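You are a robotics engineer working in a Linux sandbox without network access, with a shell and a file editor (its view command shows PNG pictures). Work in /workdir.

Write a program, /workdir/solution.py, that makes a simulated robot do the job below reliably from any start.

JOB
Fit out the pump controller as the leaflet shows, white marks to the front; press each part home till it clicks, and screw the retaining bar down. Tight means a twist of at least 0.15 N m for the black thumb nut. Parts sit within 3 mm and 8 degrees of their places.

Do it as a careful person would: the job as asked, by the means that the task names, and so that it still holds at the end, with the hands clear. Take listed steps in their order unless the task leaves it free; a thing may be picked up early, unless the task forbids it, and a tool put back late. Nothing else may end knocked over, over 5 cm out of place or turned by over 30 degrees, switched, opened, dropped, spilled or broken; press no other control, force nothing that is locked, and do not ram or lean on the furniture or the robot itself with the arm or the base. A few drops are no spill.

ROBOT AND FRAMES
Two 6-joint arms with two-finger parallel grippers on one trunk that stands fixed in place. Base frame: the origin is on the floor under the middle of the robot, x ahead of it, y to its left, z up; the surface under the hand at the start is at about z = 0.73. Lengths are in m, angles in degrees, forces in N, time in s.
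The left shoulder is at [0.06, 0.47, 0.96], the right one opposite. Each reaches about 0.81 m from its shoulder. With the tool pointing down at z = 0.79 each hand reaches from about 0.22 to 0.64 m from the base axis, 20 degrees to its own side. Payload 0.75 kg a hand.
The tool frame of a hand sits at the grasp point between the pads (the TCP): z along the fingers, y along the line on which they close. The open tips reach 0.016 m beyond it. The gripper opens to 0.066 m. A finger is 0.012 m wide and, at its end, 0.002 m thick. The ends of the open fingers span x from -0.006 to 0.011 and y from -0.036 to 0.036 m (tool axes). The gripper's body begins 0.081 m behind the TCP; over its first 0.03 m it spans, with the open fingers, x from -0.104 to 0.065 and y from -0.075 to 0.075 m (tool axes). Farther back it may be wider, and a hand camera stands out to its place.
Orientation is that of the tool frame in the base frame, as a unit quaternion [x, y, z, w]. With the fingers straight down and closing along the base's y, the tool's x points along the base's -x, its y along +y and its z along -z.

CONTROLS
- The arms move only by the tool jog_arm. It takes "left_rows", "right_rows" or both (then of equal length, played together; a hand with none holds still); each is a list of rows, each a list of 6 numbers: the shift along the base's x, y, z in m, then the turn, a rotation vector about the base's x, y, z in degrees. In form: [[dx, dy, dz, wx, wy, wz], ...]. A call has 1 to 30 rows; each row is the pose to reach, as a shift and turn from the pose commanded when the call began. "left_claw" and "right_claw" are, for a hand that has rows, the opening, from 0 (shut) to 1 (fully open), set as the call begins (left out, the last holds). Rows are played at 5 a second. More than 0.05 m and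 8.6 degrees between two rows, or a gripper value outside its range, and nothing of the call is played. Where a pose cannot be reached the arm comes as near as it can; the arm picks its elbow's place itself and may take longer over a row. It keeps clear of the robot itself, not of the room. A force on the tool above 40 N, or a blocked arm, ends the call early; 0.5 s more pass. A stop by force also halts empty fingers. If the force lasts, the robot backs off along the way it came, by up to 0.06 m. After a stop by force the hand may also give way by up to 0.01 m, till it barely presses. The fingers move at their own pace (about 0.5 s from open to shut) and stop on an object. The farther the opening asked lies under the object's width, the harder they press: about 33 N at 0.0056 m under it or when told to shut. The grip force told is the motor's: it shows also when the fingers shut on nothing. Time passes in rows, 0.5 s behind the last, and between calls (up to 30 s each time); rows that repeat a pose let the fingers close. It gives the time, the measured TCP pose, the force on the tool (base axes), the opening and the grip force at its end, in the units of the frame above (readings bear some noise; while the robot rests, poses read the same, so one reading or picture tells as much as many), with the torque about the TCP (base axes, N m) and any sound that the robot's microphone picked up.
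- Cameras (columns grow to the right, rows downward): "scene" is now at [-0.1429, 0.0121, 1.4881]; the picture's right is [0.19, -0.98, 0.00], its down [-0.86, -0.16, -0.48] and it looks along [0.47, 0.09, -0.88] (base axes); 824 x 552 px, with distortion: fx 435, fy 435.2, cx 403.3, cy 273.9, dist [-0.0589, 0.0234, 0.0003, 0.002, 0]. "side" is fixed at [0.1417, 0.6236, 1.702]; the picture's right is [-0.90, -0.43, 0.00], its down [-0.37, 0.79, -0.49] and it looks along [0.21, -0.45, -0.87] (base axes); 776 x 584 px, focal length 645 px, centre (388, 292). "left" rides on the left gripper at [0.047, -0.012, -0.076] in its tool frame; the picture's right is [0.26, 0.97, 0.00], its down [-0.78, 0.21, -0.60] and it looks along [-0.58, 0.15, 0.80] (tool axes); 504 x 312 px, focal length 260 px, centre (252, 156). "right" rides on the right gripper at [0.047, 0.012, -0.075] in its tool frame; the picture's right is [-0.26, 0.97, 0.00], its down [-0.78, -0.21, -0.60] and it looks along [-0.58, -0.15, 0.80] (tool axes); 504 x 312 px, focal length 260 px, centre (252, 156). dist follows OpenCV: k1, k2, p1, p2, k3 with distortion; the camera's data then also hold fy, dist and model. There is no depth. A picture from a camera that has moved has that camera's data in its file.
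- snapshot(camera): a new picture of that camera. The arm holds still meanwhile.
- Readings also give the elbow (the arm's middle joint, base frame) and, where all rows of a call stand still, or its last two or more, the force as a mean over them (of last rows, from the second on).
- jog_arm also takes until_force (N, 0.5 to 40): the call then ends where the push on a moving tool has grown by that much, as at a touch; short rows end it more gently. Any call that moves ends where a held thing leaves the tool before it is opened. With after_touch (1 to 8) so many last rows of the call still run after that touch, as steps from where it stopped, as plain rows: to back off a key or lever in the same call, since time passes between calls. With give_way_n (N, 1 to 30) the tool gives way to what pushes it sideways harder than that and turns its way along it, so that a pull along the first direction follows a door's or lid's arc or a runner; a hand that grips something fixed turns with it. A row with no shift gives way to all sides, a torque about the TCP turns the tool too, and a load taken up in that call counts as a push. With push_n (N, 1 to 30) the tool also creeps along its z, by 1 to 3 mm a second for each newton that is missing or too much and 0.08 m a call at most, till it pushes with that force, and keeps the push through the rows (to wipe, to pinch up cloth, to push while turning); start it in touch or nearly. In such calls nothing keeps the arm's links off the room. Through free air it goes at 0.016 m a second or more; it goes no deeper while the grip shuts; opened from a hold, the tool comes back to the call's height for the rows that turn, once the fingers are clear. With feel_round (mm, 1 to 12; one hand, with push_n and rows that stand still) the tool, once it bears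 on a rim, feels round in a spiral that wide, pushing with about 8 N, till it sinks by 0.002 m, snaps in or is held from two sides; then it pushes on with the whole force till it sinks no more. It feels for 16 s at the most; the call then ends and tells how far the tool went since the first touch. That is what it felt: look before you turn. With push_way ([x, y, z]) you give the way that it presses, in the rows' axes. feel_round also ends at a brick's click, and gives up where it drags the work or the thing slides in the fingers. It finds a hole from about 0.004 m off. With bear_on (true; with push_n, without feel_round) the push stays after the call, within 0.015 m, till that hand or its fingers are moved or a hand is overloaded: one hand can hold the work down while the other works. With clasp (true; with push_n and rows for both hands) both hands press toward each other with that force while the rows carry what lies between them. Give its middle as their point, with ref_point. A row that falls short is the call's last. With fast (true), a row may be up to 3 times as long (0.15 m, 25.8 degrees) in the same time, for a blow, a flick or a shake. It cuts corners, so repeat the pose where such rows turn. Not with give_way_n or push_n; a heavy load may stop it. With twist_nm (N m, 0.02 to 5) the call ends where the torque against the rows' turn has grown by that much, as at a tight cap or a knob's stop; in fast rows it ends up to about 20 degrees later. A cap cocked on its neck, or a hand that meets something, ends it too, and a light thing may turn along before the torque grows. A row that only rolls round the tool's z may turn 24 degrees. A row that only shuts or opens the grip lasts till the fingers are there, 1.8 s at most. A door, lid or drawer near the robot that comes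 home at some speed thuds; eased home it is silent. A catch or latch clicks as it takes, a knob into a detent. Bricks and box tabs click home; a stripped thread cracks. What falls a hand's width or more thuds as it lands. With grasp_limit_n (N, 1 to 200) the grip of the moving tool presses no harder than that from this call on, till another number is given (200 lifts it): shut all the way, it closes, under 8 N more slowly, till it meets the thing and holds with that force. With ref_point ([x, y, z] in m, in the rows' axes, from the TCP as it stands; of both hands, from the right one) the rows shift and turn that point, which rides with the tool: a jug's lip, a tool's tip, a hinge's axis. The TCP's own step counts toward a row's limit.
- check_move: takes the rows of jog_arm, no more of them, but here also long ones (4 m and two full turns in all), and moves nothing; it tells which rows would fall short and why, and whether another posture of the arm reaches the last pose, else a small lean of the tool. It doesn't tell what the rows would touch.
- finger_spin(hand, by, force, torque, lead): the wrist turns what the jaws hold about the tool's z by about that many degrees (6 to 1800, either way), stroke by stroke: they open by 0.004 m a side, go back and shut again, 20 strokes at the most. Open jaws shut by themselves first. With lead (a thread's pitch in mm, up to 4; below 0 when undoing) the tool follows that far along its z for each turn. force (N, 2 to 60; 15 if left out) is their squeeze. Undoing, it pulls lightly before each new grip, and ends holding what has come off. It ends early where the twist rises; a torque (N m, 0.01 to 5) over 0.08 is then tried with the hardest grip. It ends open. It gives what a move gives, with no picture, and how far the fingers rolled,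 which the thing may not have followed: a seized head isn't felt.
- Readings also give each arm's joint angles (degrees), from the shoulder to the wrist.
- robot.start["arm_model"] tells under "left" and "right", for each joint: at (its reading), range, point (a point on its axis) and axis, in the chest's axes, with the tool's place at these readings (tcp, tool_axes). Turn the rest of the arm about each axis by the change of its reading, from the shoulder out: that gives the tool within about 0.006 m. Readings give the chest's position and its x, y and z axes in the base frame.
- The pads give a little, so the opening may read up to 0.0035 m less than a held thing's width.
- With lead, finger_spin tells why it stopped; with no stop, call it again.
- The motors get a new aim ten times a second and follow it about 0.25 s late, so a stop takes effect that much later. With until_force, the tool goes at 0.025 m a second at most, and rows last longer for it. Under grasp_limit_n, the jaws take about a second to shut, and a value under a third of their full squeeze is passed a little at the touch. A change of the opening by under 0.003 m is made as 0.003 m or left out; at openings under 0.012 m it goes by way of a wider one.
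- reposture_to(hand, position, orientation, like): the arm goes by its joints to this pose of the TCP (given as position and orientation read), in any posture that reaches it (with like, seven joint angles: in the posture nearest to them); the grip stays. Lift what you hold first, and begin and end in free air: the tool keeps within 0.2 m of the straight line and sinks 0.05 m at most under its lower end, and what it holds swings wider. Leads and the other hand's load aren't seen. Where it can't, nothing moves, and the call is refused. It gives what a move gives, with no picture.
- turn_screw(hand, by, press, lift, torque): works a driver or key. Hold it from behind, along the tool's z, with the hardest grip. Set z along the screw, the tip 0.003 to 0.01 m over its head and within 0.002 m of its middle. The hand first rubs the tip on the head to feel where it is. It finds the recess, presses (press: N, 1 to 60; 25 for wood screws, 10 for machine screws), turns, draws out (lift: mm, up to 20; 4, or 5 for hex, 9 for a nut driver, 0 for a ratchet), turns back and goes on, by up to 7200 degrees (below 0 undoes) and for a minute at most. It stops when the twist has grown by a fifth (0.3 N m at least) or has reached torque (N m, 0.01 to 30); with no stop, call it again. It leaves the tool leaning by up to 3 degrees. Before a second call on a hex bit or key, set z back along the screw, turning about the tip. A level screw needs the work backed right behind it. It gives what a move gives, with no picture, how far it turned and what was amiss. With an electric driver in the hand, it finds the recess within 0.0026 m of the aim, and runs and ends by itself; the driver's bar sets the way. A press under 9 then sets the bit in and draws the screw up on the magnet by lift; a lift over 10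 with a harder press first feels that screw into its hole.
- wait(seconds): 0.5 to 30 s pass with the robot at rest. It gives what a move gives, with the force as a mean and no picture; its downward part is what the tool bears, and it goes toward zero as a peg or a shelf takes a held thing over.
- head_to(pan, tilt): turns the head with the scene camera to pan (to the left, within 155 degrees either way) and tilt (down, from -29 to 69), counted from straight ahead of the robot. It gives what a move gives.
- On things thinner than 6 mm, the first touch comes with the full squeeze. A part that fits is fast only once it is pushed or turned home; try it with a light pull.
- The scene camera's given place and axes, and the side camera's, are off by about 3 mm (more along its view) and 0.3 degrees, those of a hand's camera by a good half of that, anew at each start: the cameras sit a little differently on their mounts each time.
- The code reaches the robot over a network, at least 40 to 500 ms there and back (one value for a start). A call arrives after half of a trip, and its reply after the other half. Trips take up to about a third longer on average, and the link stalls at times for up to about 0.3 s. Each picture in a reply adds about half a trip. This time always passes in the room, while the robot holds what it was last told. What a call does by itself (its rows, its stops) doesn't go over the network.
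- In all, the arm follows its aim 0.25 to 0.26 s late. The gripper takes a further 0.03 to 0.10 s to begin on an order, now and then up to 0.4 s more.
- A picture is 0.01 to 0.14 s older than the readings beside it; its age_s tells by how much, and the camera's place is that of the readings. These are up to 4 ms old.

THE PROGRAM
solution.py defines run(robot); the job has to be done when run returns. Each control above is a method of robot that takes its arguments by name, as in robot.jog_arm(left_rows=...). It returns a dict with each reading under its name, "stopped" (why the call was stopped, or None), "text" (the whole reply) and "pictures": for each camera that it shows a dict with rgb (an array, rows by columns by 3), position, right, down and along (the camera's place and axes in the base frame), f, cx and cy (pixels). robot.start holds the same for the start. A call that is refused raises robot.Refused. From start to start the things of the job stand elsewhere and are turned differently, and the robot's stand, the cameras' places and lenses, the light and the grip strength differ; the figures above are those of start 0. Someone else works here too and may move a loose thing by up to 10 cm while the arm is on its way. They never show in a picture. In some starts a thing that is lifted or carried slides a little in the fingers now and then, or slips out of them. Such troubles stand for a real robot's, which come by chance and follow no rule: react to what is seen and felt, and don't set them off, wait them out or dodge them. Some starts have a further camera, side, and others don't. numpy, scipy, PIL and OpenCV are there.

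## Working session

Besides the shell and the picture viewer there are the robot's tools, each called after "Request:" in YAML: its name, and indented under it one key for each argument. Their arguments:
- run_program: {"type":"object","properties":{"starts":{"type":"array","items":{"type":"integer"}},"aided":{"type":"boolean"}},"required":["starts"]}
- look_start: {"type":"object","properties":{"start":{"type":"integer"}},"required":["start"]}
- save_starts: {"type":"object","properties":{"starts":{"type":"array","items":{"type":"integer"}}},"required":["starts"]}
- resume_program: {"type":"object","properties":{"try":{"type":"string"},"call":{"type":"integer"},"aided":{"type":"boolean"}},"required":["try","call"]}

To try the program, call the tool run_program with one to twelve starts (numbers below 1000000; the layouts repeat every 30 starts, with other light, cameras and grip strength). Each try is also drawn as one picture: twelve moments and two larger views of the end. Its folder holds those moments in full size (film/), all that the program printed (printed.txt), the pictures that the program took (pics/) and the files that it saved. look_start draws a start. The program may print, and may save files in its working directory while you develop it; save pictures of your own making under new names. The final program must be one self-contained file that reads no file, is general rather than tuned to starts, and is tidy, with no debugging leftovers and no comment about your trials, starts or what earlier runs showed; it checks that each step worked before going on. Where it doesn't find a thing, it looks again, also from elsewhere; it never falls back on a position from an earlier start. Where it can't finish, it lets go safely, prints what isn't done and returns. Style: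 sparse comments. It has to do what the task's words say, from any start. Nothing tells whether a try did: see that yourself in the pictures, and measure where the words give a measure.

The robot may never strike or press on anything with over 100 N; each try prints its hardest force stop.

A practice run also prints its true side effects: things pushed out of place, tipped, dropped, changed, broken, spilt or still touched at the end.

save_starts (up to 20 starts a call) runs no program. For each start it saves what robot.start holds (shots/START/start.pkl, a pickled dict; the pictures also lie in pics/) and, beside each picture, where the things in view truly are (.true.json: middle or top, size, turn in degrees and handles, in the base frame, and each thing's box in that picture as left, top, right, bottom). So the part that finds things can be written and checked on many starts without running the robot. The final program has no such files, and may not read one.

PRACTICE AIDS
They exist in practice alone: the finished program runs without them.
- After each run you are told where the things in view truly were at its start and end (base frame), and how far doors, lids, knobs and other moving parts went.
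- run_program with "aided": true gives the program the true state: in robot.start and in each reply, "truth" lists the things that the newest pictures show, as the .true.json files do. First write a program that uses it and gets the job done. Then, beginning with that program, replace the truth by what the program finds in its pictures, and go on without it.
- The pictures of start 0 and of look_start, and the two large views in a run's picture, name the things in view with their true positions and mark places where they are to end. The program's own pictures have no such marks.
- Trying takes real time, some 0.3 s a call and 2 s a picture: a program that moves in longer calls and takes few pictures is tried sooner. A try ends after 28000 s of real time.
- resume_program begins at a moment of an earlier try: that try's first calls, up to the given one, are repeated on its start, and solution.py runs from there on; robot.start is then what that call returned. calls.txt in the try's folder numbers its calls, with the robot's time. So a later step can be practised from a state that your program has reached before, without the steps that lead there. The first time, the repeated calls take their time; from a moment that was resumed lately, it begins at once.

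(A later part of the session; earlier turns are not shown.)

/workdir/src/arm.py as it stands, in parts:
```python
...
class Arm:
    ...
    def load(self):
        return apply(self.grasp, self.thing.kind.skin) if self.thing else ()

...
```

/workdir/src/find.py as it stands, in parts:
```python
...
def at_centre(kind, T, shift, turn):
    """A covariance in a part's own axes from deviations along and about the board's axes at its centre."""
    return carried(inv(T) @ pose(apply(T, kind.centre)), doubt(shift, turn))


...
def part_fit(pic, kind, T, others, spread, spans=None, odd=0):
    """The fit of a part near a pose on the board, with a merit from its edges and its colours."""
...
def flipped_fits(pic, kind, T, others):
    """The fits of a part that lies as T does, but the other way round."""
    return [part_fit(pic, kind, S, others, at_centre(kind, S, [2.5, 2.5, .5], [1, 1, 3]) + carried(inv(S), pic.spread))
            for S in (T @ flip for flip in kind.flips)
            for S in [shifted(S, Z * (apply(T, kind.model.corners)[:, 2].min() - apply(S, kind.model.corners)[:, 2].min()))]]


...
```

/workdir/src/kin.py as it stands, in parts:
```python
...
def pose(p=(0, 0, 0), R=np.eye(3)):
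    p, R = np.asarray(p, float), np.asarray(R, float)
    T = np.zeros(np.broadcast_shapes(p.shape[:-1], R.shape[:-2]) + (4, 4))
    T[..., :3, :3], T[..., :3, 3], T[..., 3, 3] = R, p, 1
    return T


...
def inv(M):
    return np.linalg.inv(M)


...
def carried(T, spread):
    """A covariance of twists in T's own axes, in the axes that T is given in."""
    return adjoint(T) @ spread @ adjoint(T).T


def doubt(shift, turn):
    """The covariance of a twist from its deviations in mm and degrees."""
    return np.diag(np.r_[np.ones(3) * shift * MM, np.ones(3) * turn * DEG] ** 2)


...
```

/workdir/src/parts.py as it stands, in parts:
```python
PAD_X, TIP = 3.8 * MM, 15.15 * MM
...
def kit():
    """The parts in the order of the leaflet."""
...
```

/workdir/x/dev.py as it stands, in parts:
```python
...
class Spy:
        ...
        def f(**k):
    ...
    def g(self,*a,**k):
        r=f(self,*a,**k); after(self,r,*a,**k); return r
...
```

```bash
cd /workdir && ls runs/033* runs/032* | head -40; cat lg.py stats.py blob.py t5.py pv.py devlib.py
```

```text
runs/032_start0:
calls.txt
dev.pkl
film
film.png
log.txt
pics
printed.txt
solution.py

runs/032_start1:
calls.txt
dev.pkl
film
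film.png
log.txt
pics
printed.txt
solution.py

runs/032_start10:
calls.txt
dev.pkl
film
film.png
log.txt
pics
printed.txt
solution.py

runs/032_start12:
calls.txt
dev.pkl
film
film.png
log.txt
pics
printed.txt
solution.py

import sys,re
# lg.py run from to [skip regex]
L=open(f'/workdir/runs/{sys.argv[1]}/log.txt').read().split('\n')
a,b=int(sys.argv[2]),int(sys.argv[3]); skip=sys.argv[4] if len(sys.argv)>4 else r'study p\d+ firm.*moved 0\.|confirm.*True'
for l in L:
    m=re.match(r'\s*(\d+)\s+(\d+) (.*)',l)
    if m and a<=int(m[1])<=b and not (skip and re.search(skip,l)):
        s=re.sub(r'\s+',' ',m[3]).replace('[ ','[').replace(' ]',']').replace('. ',' ').replace("the right tool went since the first touch",'went').replace("the left tool went since the first touch",'went').replace('; the commanded pose is now the measured one','')
        print(m[1],s[:int(sys.argv[5]) if len(sys.argv)>5 else 150])
import sys,re,glob,collections
for run in sorted(glob.glob(f'runs/{sys.argv[1]}_start*')):
    out=[];c=collections.Counter();t0=0
    try: L=open(run+'/log.txt').read().split('\n')
    except FileNotFoundError: continue
    for l in L:
        m=re.match(r'\s*(\d+)\s+(\d+)\s+(.*)',l)
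        if not m: continue
        s=m[3]
        for k,p in (('p','picked True'),('x','picked False'),('F',r'IN (False|0)'),('f','feel'),('k','POKED'),('S','stopped.*(40 N|blocked)'),('L','stopped.*left the tool'),('B','BACK OFF [^N]'),('n','confirm.* False'),('r','confirm.*ROUGH'),('Z','FLIPPED'),('s',r'study.*moved ([3-9]|\d\d)')):
            if re.search(p,s) and (k in 'Zsnr' or re.match(p,s)): c[k]+=1
        if s.startswith(('## point done','## point end','## point surv')):
            w=s.split()[3] if 'done' in s else s.split()[2]
            out.append(w[:4]+':'+''.join(k+(str(n) if n>1 else '') for k,n in c.items())); c.clear()
    print(run[5:],' '.join(out),m[2] if m else L[-2].split()[1])
import pickle,sys,base64,zlib
R=pickle.load(open(f'runs/{sys.argv[1]}/dev.pkl','rb'))
if len(sys.argv)==2: print({n:p[0] for n,p in R['points'].items()})
else:
    open('x/blob.py','w').write('BLOB=%r\n'%base64.b64encode(zlib.compress(R['points'][int(sys.argv[2])][1])))
    print(R['points'][int(sys.argv[2])][0])
from pv import *
import copy
def restore(s):
    b=Job.__new__(Job); b.base=s['base']; b.things=kit(); b.arms={}
    b.frame=s['frame']; b.frame_doubt=s['frame_doubt']; b.fixed=fixed_model(b.frame)
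    for t,v in zip(b.things,s['things']): vars(t).update(v)
    for h,v in s['arms'].items():
        a=Arm.__new__(Arm); a.clicks=0; vars(a).update(v); a.sense=Sense.__new__(Sense); vars(a.sense).update(v['sense']); a.thing=None if v['thing'] is None else b.things[v['thing']]; b.arms[h]=a
    b.busy=b.arms.get(s['busy']); return b
def show(P,th):
    count,total,path,grips,it=P.report; H=len(P.holds); prev=th.pose; d=[]
    for (seat,T),g in zip(path,grips):
        h=P.holds[g%H]; tl=lambda A:-1 if A is None else np.arccos(-(A@h)[2,2])/DEG
        d.append('%s w%.0f c%.1f %.0f>%.0f(%s)'%('LR'[g//H],P.widths[g%H]/MM,P.costs[g%H],tl(prev),tl(T),'seat' if seat else '%d,%d %s'%(T[0,3]/MM,T[1,3]/MM,'up' if T[2,2]>.9 else 'ly'))); prev=T
    print(th.name,count,'%.1f'%total,' '.join(d))
if __name__=='__main__':
    R=load(sys.argv[1])
    for e in R['extra'][:1]:
        print(e[0]); b=restore(e[1]); th=b.things[e[2]]; print(th.pose,th.centre)
        P=Planner(b,th)
        first=P.rate(th.pose[None],True,50); print(np.isfinite(first).sum((0,2)))
        try: P.next_step()
        except Trouble as x: print(x)
        show(P,th)
from devlib import *
# pv.py run cols scale [cropmm] idx...   (idx like 5 or 3-9)
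def load(run): return pickle.load(open(f'/workdir/runs/{run}/dev.pkl','rb'))
def getpic(d):
    d=dict(d); d['rgb']=cv2.imdecode(d['rgb'],1)[...,::-1].copy(); p=Picture(d); p.place,p.spread,p.cast=d['place'],d['spread'],d['cast']; p.fixed=fixed_model(d['frame']) if 'frame' in d else FIXED
    if d['mount'] is not None: p.hidden=p.cover(finger_model(d['gap']),inv(d['mount']),4)
    return p
if __name__=='__main__':
    K=kit(); ims=[]; cols,sc,crop=int(sys.argv[1]),float(sys.argv[2]),int(sys.argv[3])
    for a in sys.argv[4:]:
        if 'start' in a: R=load(a); name=a; continue
        r=[int(x) for x in a.split('-')]
        for k in range(r[0],min(r[-1]+1,len(R['pics']))):
            d=R['pics'][k]; p=getpic(d); shown={i:T for i,T in d['show']}
            others=[(K[i].kind.model,T) for i,T in enumerate(d['poses']) if T is not None and i not in shown]
            L=[seen_from(p.place,[(K[i].kind.model,T),(p.fixed,pose())]+others) for i,T in shown.items()][-1:]
            if sc>0: L.append(seen_from(p.place,[(p.fixed,pose())]+others+[(K[i].kind.model,T) for i,T in shown.items()]))
            c=None
            if crop and shown:
                i,T=d['show'][-1]; c=(np.clip(p.pixels(apply(inv(p.place)@T,K[i].kind.centre)),0,p.size),crop)
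            ims.append(overlay(p,L,sc=abs(sc),flip=d['cam']!='scene',crop=c,tag=f'{name[4:]} p{k} n{d["n"]}'+d['tag']))
    sheet(ims,cols)
import pickle,sys,time,os
MODS=open('/workdir/src/ORDER').read().split()
for f in MODS: exec(compile(open(f'/workdir/src/{f}.py').read(),f'/workdir/src/{f}.py','exec'))
def overlay(pic,things_list,sc=2,flip=True,tag='',crop=None):
    im=cv2.resize(np.ascontiguousarray(pic.rgb[...,::-1]),None,fx=sc,fy=sc,interpolation=cv2.INTER_CUBIC)
    for k,things in enumerate(things_list):
        o=Outline(pic,things,most=4000)
        for p,c in zip(o.px,o.crease):
            u=np.rint((p+.5)*sc-.5).astype(int); im[u[1]:u[1]+1+(sc>2.5),u[0]:u[0]+1+(sc>2.5)]=[(255,0,255),(0,0,255),(255,255,0)][k%3] if not c else (0,255,255)
    if crop is not None:
        c,w=crop; im=cv2.getRectSubPix(im,(w,w),tuple(float(v) for v in np.rint((np.array(c)+.5)*sc)-.5))
    if flip: im=im[::-1,::-1].copy()
    cv2.putText(im,tag,(4,14),0,0.45,(0,255,255),1)
    return im
def sheet(ims,cols,out='/workdir/v/a.png'):
    h=max(i.shape[0] for i in ims); w=max(i.shape[1] for i in ims)
    ims=[cv2.copyMakeBorder(i,0,h-i.shape[0],0,w-i.shape[1],0) for i in ims]
    while len(ims)%cols: ims.append(np.zeros_like(ims[0]))
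    cv2.imwrite(out,np.vstack([np.hstack(ims[k:k+cols]) for k in range(0,len(ims),cols)]))
np.set_printoptions(suppress=True,linewidth=200,precision=3)
```

View /workdir/start0/pics/000_scene.png

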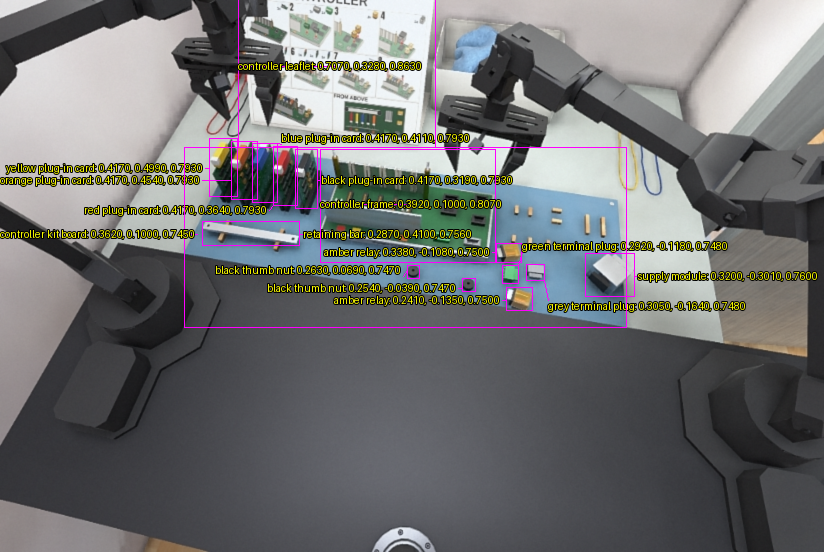

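```bash
cd /workdir && ls -d runs/033*; for r in $(ls -d runs/033* | xargs -n1 basename); do echo == $r; python lg.py $r 0 99999 'study|confirm|frame|look|lined|plan|feel|TRIAL|bear' 170 | tail -75; done | cut -c1-190 | head -170
```

```text
runs/033_start0
runs/033_start1
runs/033_start10
runs/033_start14
== 033_start0
5 set up [-0.39 -0.1 -0.74] []
18 stopped stopped in row 5 (left hand): the held thing left the tool
30 picked True 17.10 33.10
33 ## point over retaining bar
114 ## point over retaining bar
131  IN False [1 0.1 18.5 1.8 -0.4 0.1] 21.44
135 ## point over retaining bar
154  IN True [-0.9 0.7 6 0.1 0 -0.2] 6.23
156 ## point released
158  rise p55 retaining bar 2.59 0.77 [-0.1 0.1 2.6 1.9 -0.7 -0.1]
169 POKED 0
170  rise p57 retaining bar 3.68 0.70 [0.1 0.1 3.7 2.3 -0.4 -0.4]
179 picked False 23.00 0.00
183 picked False 50.00 0.00
185 picked False 50.00 0.00
185 NO ROUTE
186 BACK OFF no free way for the left arm
186 NO ROUTE
187 BACK OFF no free way for the left arm
187 NO ROUTE
188 BACK OFF no free way for the left arm
188 NO ROUTE
189 BACK OFF no free way for the left arm
189 NO ROUTE
189 FAILED no free way for the left arm
189 ## point end
== 033_start1
5 set up [-0.49 -0 -0.74] []
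19 picked True 17.00 32.90
22 ## point over retaining bar
126 ## point over retaining bar
145  IN True [0.7 1.1 4.6 0.3 -0.1 0.1] 5.05
147 ## point released
149  rise p50 retaining bar 0 0.81 [0.3 0.1 -0.8 1 0.2 0.3]
149 ## point done retaining bar
163 picked True 22.10 33.30
163 FAILED no way was found to bring the left thumb nut to its place
163 ## point end
== 033_start10
324 STROKE 22 162.00 stopped in row 1 (left hand): the held thing left the tool
329  rise p96 left thumb nut 1.20 0.62 [-0.1 0.3 1.2 -0.1 0.7 0.]
329 ## point done left thumb nut
340 picked True 22.00 33.20
342 ## point over right thumb nut
344 ## point over right thumb nut
359  IN True [0.8 -1.3 4.2 0 0.1 -0.4]
361 ## point released
362 stroke right 30.00 108.00 -24.00
365  rise p106 right thumb nut 4.99 0.58 [0 -0.1 5 -0.3 0.3 -0.]
369  turned [1.3 -0.8 4.8 0.2 -0.2 -24.] [-5.5 -11.7 -0.3] tw -0.09 21.30 33.20 
369 STROKE 200 132.00 None
372  rise p107 right thumb nut 4.41 0.58 [-0 0 4.4 -0.6 0 0.]
376  turned [0.6 -0.3 5.6 0.4 -0.2 -24.2] [-8.4 -12.7 1.9] tw -0.13 20.90 32.50 
376 STROKE 200 132.00 None
379  rise p108 right thumb nut 4.23 0.59 [0 -0.1 4.2 -0.5 -0.2 0.]
382  turned [0.8 -0.8 6.1 -0 -0.2 -24.2] [-7.3 -11.4 3.] tw 0.01 20.90 32.50 
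382 STROKE 200 132.00 None
385  rise p109 right thumb nut 4.00 0.57 [0.1 0 4 -0.5 0.1 0.]
389  turned [1.2 -0.6 2.9 -0.1 -0.2 -24.2] [-9.3 -14.5 0.4] tw -0.03 20.90 33.00 
389 STROKE 200 132.00 None
392  rise p110 right thumb nut 3.73 0.56 [0.1 0.1 3.7 -0.5 -0 0.]
396  turned [-0.1 -0.3 2.1 -0.2 -0.1 -24.5] [-6.6 -8.8 1.6] tw -0.04 20.90 33.00 
396 STROKE 200 132.00 None
399  rise p111 right thumb nut 3.34 0.57 [0.1 0.1 3.3 -0.5 0 0.]
402  turned [1.4 -0.6 3.4 0.3 -0.2 -24.4] [-7.8 -13 0.3] tw -0.08 20.90 33.20 
402 STROKE 200 132.00 None
405  rise p112 right thumb nut 2.98 0.53 [0.1 0.1 3 -0.6 -0 0.]
408  turned [1.8 -1.1 2.9 -0.2 -0.3 -23.7] [-7 -11.8 0.6] tw 0.12 20.90 33.00 
408 STROKE 200 132.00 None
411  rise p113 right thumb nut 2.79 0.57 [-0 0 2.8 -0.7 -0 0.]
414  turned [1.7 -0.9 4.1 0 -0.4 -24.4] [-7 -12.5 2.3] tw -0.04 20.90 32.70 
414 STROKE 200 132.00 None
417  rise p114 right thumb nut 2.57 0.56 [0.1 -0 2.6 -0.5 0.2 0.]
420  turned [1.1 -0.6 3.5 0 -0.2 -24.3] [-7.7 -14.1 3.3] tw 0.00 20.90 33.30 
420 STROKE 200 132.00 None
423  rise p115 right thumb nut 2.10 0.54 [0.1 -0.1 2.1 -0.3 0.2 0.]
426  turned [0.3 -0.3 0.5 0.2 -0.2 -24.5] [-7.1 -12.8 0.5] tw -0.06 20.90 33.00 
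426 STROKE 200 132.00 None
429  rise p116 right thumb nut 1.67 0.62 [0.1 -0.1 1.7 -0.2 -0.1 -0.]
432  turned [0.8 -0.3 0.2 0.1 0.1 -24.4] [-7.7 -14.6 0.8] tw -0.13 20.90 32.60 
432 STROKE 200 132.00 None
435  rise p117 right thumb nut 1.61 0.59 [0.1 -0.1 1.6 -0.4 0.1 0.]
438  turned [2 -1 1.9 0.3 -0.3 -24.6] [-6.1 -11.7 1.5] tw -0.10 20.90 33.10 
438 STROKE 200 132.00 None
441  rise p118 right thumb nut 1.23 0.61 [0.1 0 1.2 -0.4 -0.1 0.]
445  turned [0.8 -0.2 0.1 0.2 -0.1 -24.] [-8 -13.9 0.2] tw -0.04 20.90 33.20 
445 STROKE 200 132.00 None
448  rise p119 right thumb nut 0.73 0.60 [0 0.1 0.7 -0.6 0 -0.]
453  turned [1.8 -0.7 2.3 0.3 -0.2 -24.] [-7 -12.7 2.3] tw 0.08 20.90 33.10 
453 STROKE 200 132.00 None
456  rise p120 right thumb nut 0.39 0.59 [-0 0 0.4 -0.6 -0.2 0.]
459  turned [1.5 -0.7 2.5 0.2 -0.3 -24.1] [-5.5 -8.6 4.8] tw 0.05 20.90 32.60 
459 STROKE 200 132.00 None
462  rise p121 right thumb nut 0.23 0.58 [0.1 -0 0.2 -0.6 0 0.]
465  turned [0.7 -0.4 -1.7 0 0.1 -24.2] [-8 -12.7 1.1] tw -0.11 20.90 33.10 
465 STROKE 200 132.00 None
468  rise p122 right thumb nut 0.10 0.57 [0.1 0 0.1 -0.6 0.2 0.]
471 stopped stopped in row 5 (right hand): the torque grew by the amount asked
471  turned [-1 -0.1 0.8 0.4 0.2 78.1] [-6.3 -4.2 -0.3] tw -0.10 20.90 32.90 ['stopped in row 5 (right hand): the torque grew by the amount asked']
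471 STROKE 200 30.00 stopped in row 5 (right hand): the torque grew by the amount asked
474  rise p123 right thumb nut 0 0.53 [-0.1 -0.1 -0 -0.6 0.3 -0.]
479  turned [1.3 -0.8 -2.3 -0.6 0.1 -23.] [-5.5 -12.6 -0.8] tw 0.17 20.90 33.60 
479 STROKE 200 132.00 None
482  rise p124 right thumb nut 0.06 0.60 [0.2 0.1 0.1 -0.5 -0.1 -0.]
486 stopped stopped in row 2 (right hand): the torque grew by the amount asked
486  turned [-1.5 0.7 -0.8 -0.6 -0.2 106.5] [-10.8 -9.2 0.6] tw -0.15 21.70 33.50 ['stopped in row 2 (right hand): the torque grew by the amount asked']
486 STROKE 200 0.00 stopped in row 2 (right hand): the torque grew by the amount asked
489  rise p125 right thumb nut 0.00 0.50 [0 0 0 -0.5 0.2 0.]
494 stopped stopped in row 10 (right hand): the torque grew by the amount asked
494  turned [-1.3 -0.9 -2.4 -0.6 0 55.1] [-6.7 -4.6 -3.2] tw -0.19 20.90 32.90 ['stopped in row 10 (right hand): the torque grew by the amount asked']
494 STROKE 200 54.00 stopped in row 10 (right hand): the torque grew by the amount asked
499  rise p126 right thumb nut None 0.28 [-0.3 -1.2 0.8 -0.2 0.5 0.]
499 ## point done right thumb nut
499 ## point end
== 033_start14
275  turned [-1.1 0 0.1 0.3 0 179.9] [7.1 -2.7 -2.8] tw -0.00 21.60 18.70 
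275 STROKE 22 324.00 None
279  rise p95 left thumb nut 2.16 0.61 [-0 0.2 2.2 0.1 0 0.1]
282  turned [-0.3 0.3 2.5 -0.1 0.1 -17.7] [-4.3 1.9 5.3] tw 0.06 22.30 19.30 
283  turned [0.4 -0 1.8 0.2 0.1 -179.7] [6.4 -1.6 -0.9] tw 0.03 22.10 19.30 
283 STROKE 22 324.00 None
287  rise p96 left thumb nut 1.46 0.58 [0 0.1 1.5 -0.6 0.1 0.]
290  turned [-0.2 -0 1.6 -0 0.1 -17.6] [-7.1 2.7 1.4] tw -0.00 22.60 19.10 
291  turned [-0.4 -0.1 0.8 0.1 -0 -179.7] [5.1 -3 -0.8] tw 0.04 22.60 19.80 
291 STROKE 22 324.00 None
295  rise p97 left thumb nut 0.77 0.59 [-0.1 0.2 0.8 -0.1 -0.1 0.1]
298  turned [-0.3 0.2 0.2 -0 0.2 -17.5] [-7.5 2.7 0.8] tw 0.07 22.30 19.50 
299  turned [0.2 -0.3 -0.1 0.1 -0 -179.8] [6.7 -2.2 -1.5] tw 0.03 22.30 19.50 
299 STROKE 22 324.00 None
303  rise p98 left thumb nut 0.03 0.58 [-0 0.1 0 -0.2 0.2 -0.]
306  turned [-0.5 0.3 -0.3 0 0.1 -18.] [-7.3 2 1.8] tw 0.09 21.40 18.30 
307 stopped stopped in row 11 (left hand): the torque grew by the amount asked
307  turned [-0.2 0.7 -0.5 -0.1 0.1 -89.4] [-0.8 0.3 -0.1] tw -0.11 21.10 17.80 ['stopped in row 11 (left hand): the torque grew by the amount asked']
307 STROKE 22 234.00 stopped in row 11 (left hand): the torque grew by the amount asked
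311  rise p99 left thumb nut 0 0.64 [0 0.1 -0.5 -0 0.1 0.]
315 stopped stopped in row 4 (left hand): the torque grew by the amount asked
315  turned [0.1 -1 -0.1 -0.4 0.2 129.8] [3.3 -0.5 1.1] tw 0.01 21.40 18.30 ['stopped in row 4 (left hand): the torque grew by the amount asked']
315 STROKE 22 12.00 stopped in row 4 (left hand): the torque grew by the amount asked
318  rise p100 left thumb nut 0 0.60 [-0 0.2 -0.4 -0.5 0 -0.]
321 stopped stopped in row 22 (left hand): the torque grew by the amount asked
321  turned [3.3 -0.4 3.1 -0.7 0.9 -9.1] [6 -0.9 0.3] tw -0.09 21.40 17.80 ['stopped in row 22 (left hand): the torque grew by the amount asked']
321 STROKE 22 156.00 stopped in row 22 (left hand): the torque grew by the amount asked
326  rise p101 left thumb nut 0 0.65 [-0.1 0.3 -0.4 -0.1 0.6 0.]
326 ## point done left thumb nut
343 picked True 22.30 33.10
345 ## point over right thumb nut
347 ## point over right thumb nut
351  IN True [-0.3 0.1 4.8 0.1 -0.1 -0.]
353 ## point released
354 stroke left 0.00 126.00 -204.00
356  rise p110 right thumb nut 3.90 0.66 [-0.3 0.1 3.9 0.4 0.7 -0.]
359  turned [0.4 -1.2 3.8 -0.1 0 -36.1] [-1.1 0.9 4.6] tw 0.01 22.10 32.90 
360  turned [-0.8 -0.7 3.2 -0.2 0.1 156.3] [6.8 -5.8 -3.3] tw 0.04 22.10 33.30 
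360 STROKE 200 330.00 None
364  rise p111 right thumb nut 3.11 0.58 [-0.3 0.1 3.1 0.3 0.2 0.]
367  turned [0.6 -1.4 3.3 -0.2 -0.1 -35.8] [-4 4.1 1.1] tw 0.04 20.60 32.50 
368  turned [-1 -0.4 2.7 -0.1 0.1 155.9] [1.2 -2.1 -5.5] tw 0.07 20.60 33.00 
368 STROKE 200 330.00 None
372  rise p112 right thumb nut 2.92 0.56 [-0.4 -0.2 2.9 0.1 0.4 -0.]
375  turned [-0.2 -1.2 2.8 -0 0.1 -35.8] [-1.9 2.6 5.4] tw 0.05 22.10 32.70 
376  turned [-0.3 -1.2 2.4 -0.2 0.1 156.1] [3.3 -4.9 -0.1] tw 0.07 22.10 33.20 
376 STROKE 200 330.00 None
380  rise p113 right thumb nut 1.78 0.53 [-0.2 -0 1.8 0.5 0.2 -0.]
383  turned [-0.6 -0.9 1.3 -0.1 -0 -35.9] [-4.4 2.7 2.7] tw 0.08 22.10 33.20 
384  turned [0 -1.2 1 -0.3 0.2 155.9] [6.9 -7.5 -2.7] tw 0.05 22.10 33.30 
384 STROKE 200 330.00 None
388  rise p114 right thumb nut 1.22 0.55 [-0.2 0.1 1.2 0.7 0.1 0.1]
391  turned [0.2 -1.2 1.2 -0.3 -0.3 -36.2] [-5 3.6 -0.8] tw -0.01 20.90 33.30 
392  turned [-1.1 -0.7 0.7 -0.2 0.1 156.] [2.9 -3.6 0.] tw 0.02 20.90 33.10 
```

```bash
cd /workdir && cat > t8.py <<'EOF'
from pv import *
K=kit()
for run in sys.argv[1:]:
    R=load(run); out={}
    for k,d in enumerate(R['pics']):
        if d['mount'] is None: continue
        for i,T in d['show'][-1:]:
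            if i not in (0,1,2,4,8) or 'rise' in d['tag']: continue
            kind=K[i].kind; p=getpic(d)
            others=[(p.fixed,pose())]+[(K[j].kind.model,S) for j,S in enumerate(d['poses']) if S is not None and j!=i]
            if 'study' in d['tag']:
                tool=p.place@inv(d['mount']); g=inv(tool)@T
                def near(g): return part_fit(p,kind,tool@g,others,carried(inv(g)@pose([PAD_X,0,.01]),doubt([2.5,.5,2.5],[2,3,2])))
                m=[near(g).merit]+[near(g@f).merit for f in kind.flips]; tag='s'
            else:
                m=[part_fit(p,kind,T,others,at_centre(kind,T,[2.5,2.5,.5],[1,1,3])+carried(inv(T),p.spread)).merit]+[f.merit for f in flipped_fits(p,kind,T,others)]; tag='c'
            m=np.array(m); L=out.setdefault(i,[])
            if len(L)<14: L.append('%s%d'%(tag,round(100*(m[0]-m[1:].max()))))
    for i,L in sorted(out.items()): print(run[4:],K[i].name[:6],' '.join(L),flush=True)
EOF
(timeout 560 python t8.py 032_start9 032_start12 032_start3 > v/t8a.txt 2>&1 &) ; timeout 560 python t8.py 032_start0 032_start1 032_start14 > v/t8b.txt 2>&1; sleep 5; cat v/t8a.txt v/t8b.txt
```

```text
start9 green  c22 c39 s50 s48 s47 c33 c8 s4 s34 s35 s36 s36
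start9 grey p c22 c17 s23 s25 c21 c0 s1 s-13 s-19
start9 rear r c11
start9 supply c7
start12 green  c18 c16 s21 s27
start12 grey p c16
start12 rear r c12
start12 supply c7
start3 green  c29 c2 c30 c31 s30 s43 c35 c10 s12 s40 c30 c51 s49 s27
start3 grey p c20 c17 s14 s22 s-9 c7 c0 c11 c14 c5 s-4 s-12 s-7 s-6
start3 rear r c12 c9 s1 s7 c10 c8 s16 s10 c15 c2 s24 s7 s12 s14
start3 supply c8 c6 s15 s14 s16 s15 s15 s15 s19
start3 black  c12 c35 c31 s25 s29 s13 s13 s20 s36 s36 s37 s10 s16 s10
start0 green  c14 c31 s39 s35 c28 c23 s20 s40 c34 c54 s20 s32 s29 s32
start0 grey p c8 c13 s25 s30 c27 c31 s24 s11 s9 s8 s11 s9 s13 s11
start0 rear r c6 s15 s23 c19 c22 s16 s19 s20 s20 s20 s21 s27
start0 supply c2 c12 s10 c8 c2 s1 s6 s7 s7 s7 s7 s-5
start0 black  c36 c39 s39 s41 s41 s40 s44 s39
start1 green  c24 c10 s4 s35 c45 c53 s18 s33 s29 s30 s27 s30 s31
start1 grey p c18 c15 s21 s22 c15 c16 s32 s41 c30 c27 s16 s15 s17 s18
start1 rear r c16 c13 s18 s11 c8 c30 s28 s27 s26 s28 s28 s25 s31
start1 supply c3 c17 s17 s17 s17 s17 s17 s18 s23
start1 black  c30 c35 s17 s9 s4 s2 s1 s5 s18 s32
start14 green  c29 c12 s11 s40 c35 c38 c36 s40 s34 s30 s30 s28 s30 s37
start14 grey p c21 c12 s30 s34 c28 c26 s28 s28 s33 s35 s36 s40
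start14 rear r c10 c4 s3 s8 c9 c13 s10 s8 s5 s10 s9 s10 s17
start14 supply c3 c9 s16 s15 c12 c10 s15 s11 s13 s12 s13 s13 s23
start14 black  c30 c40 s49 s39 s39 s46 s43
```

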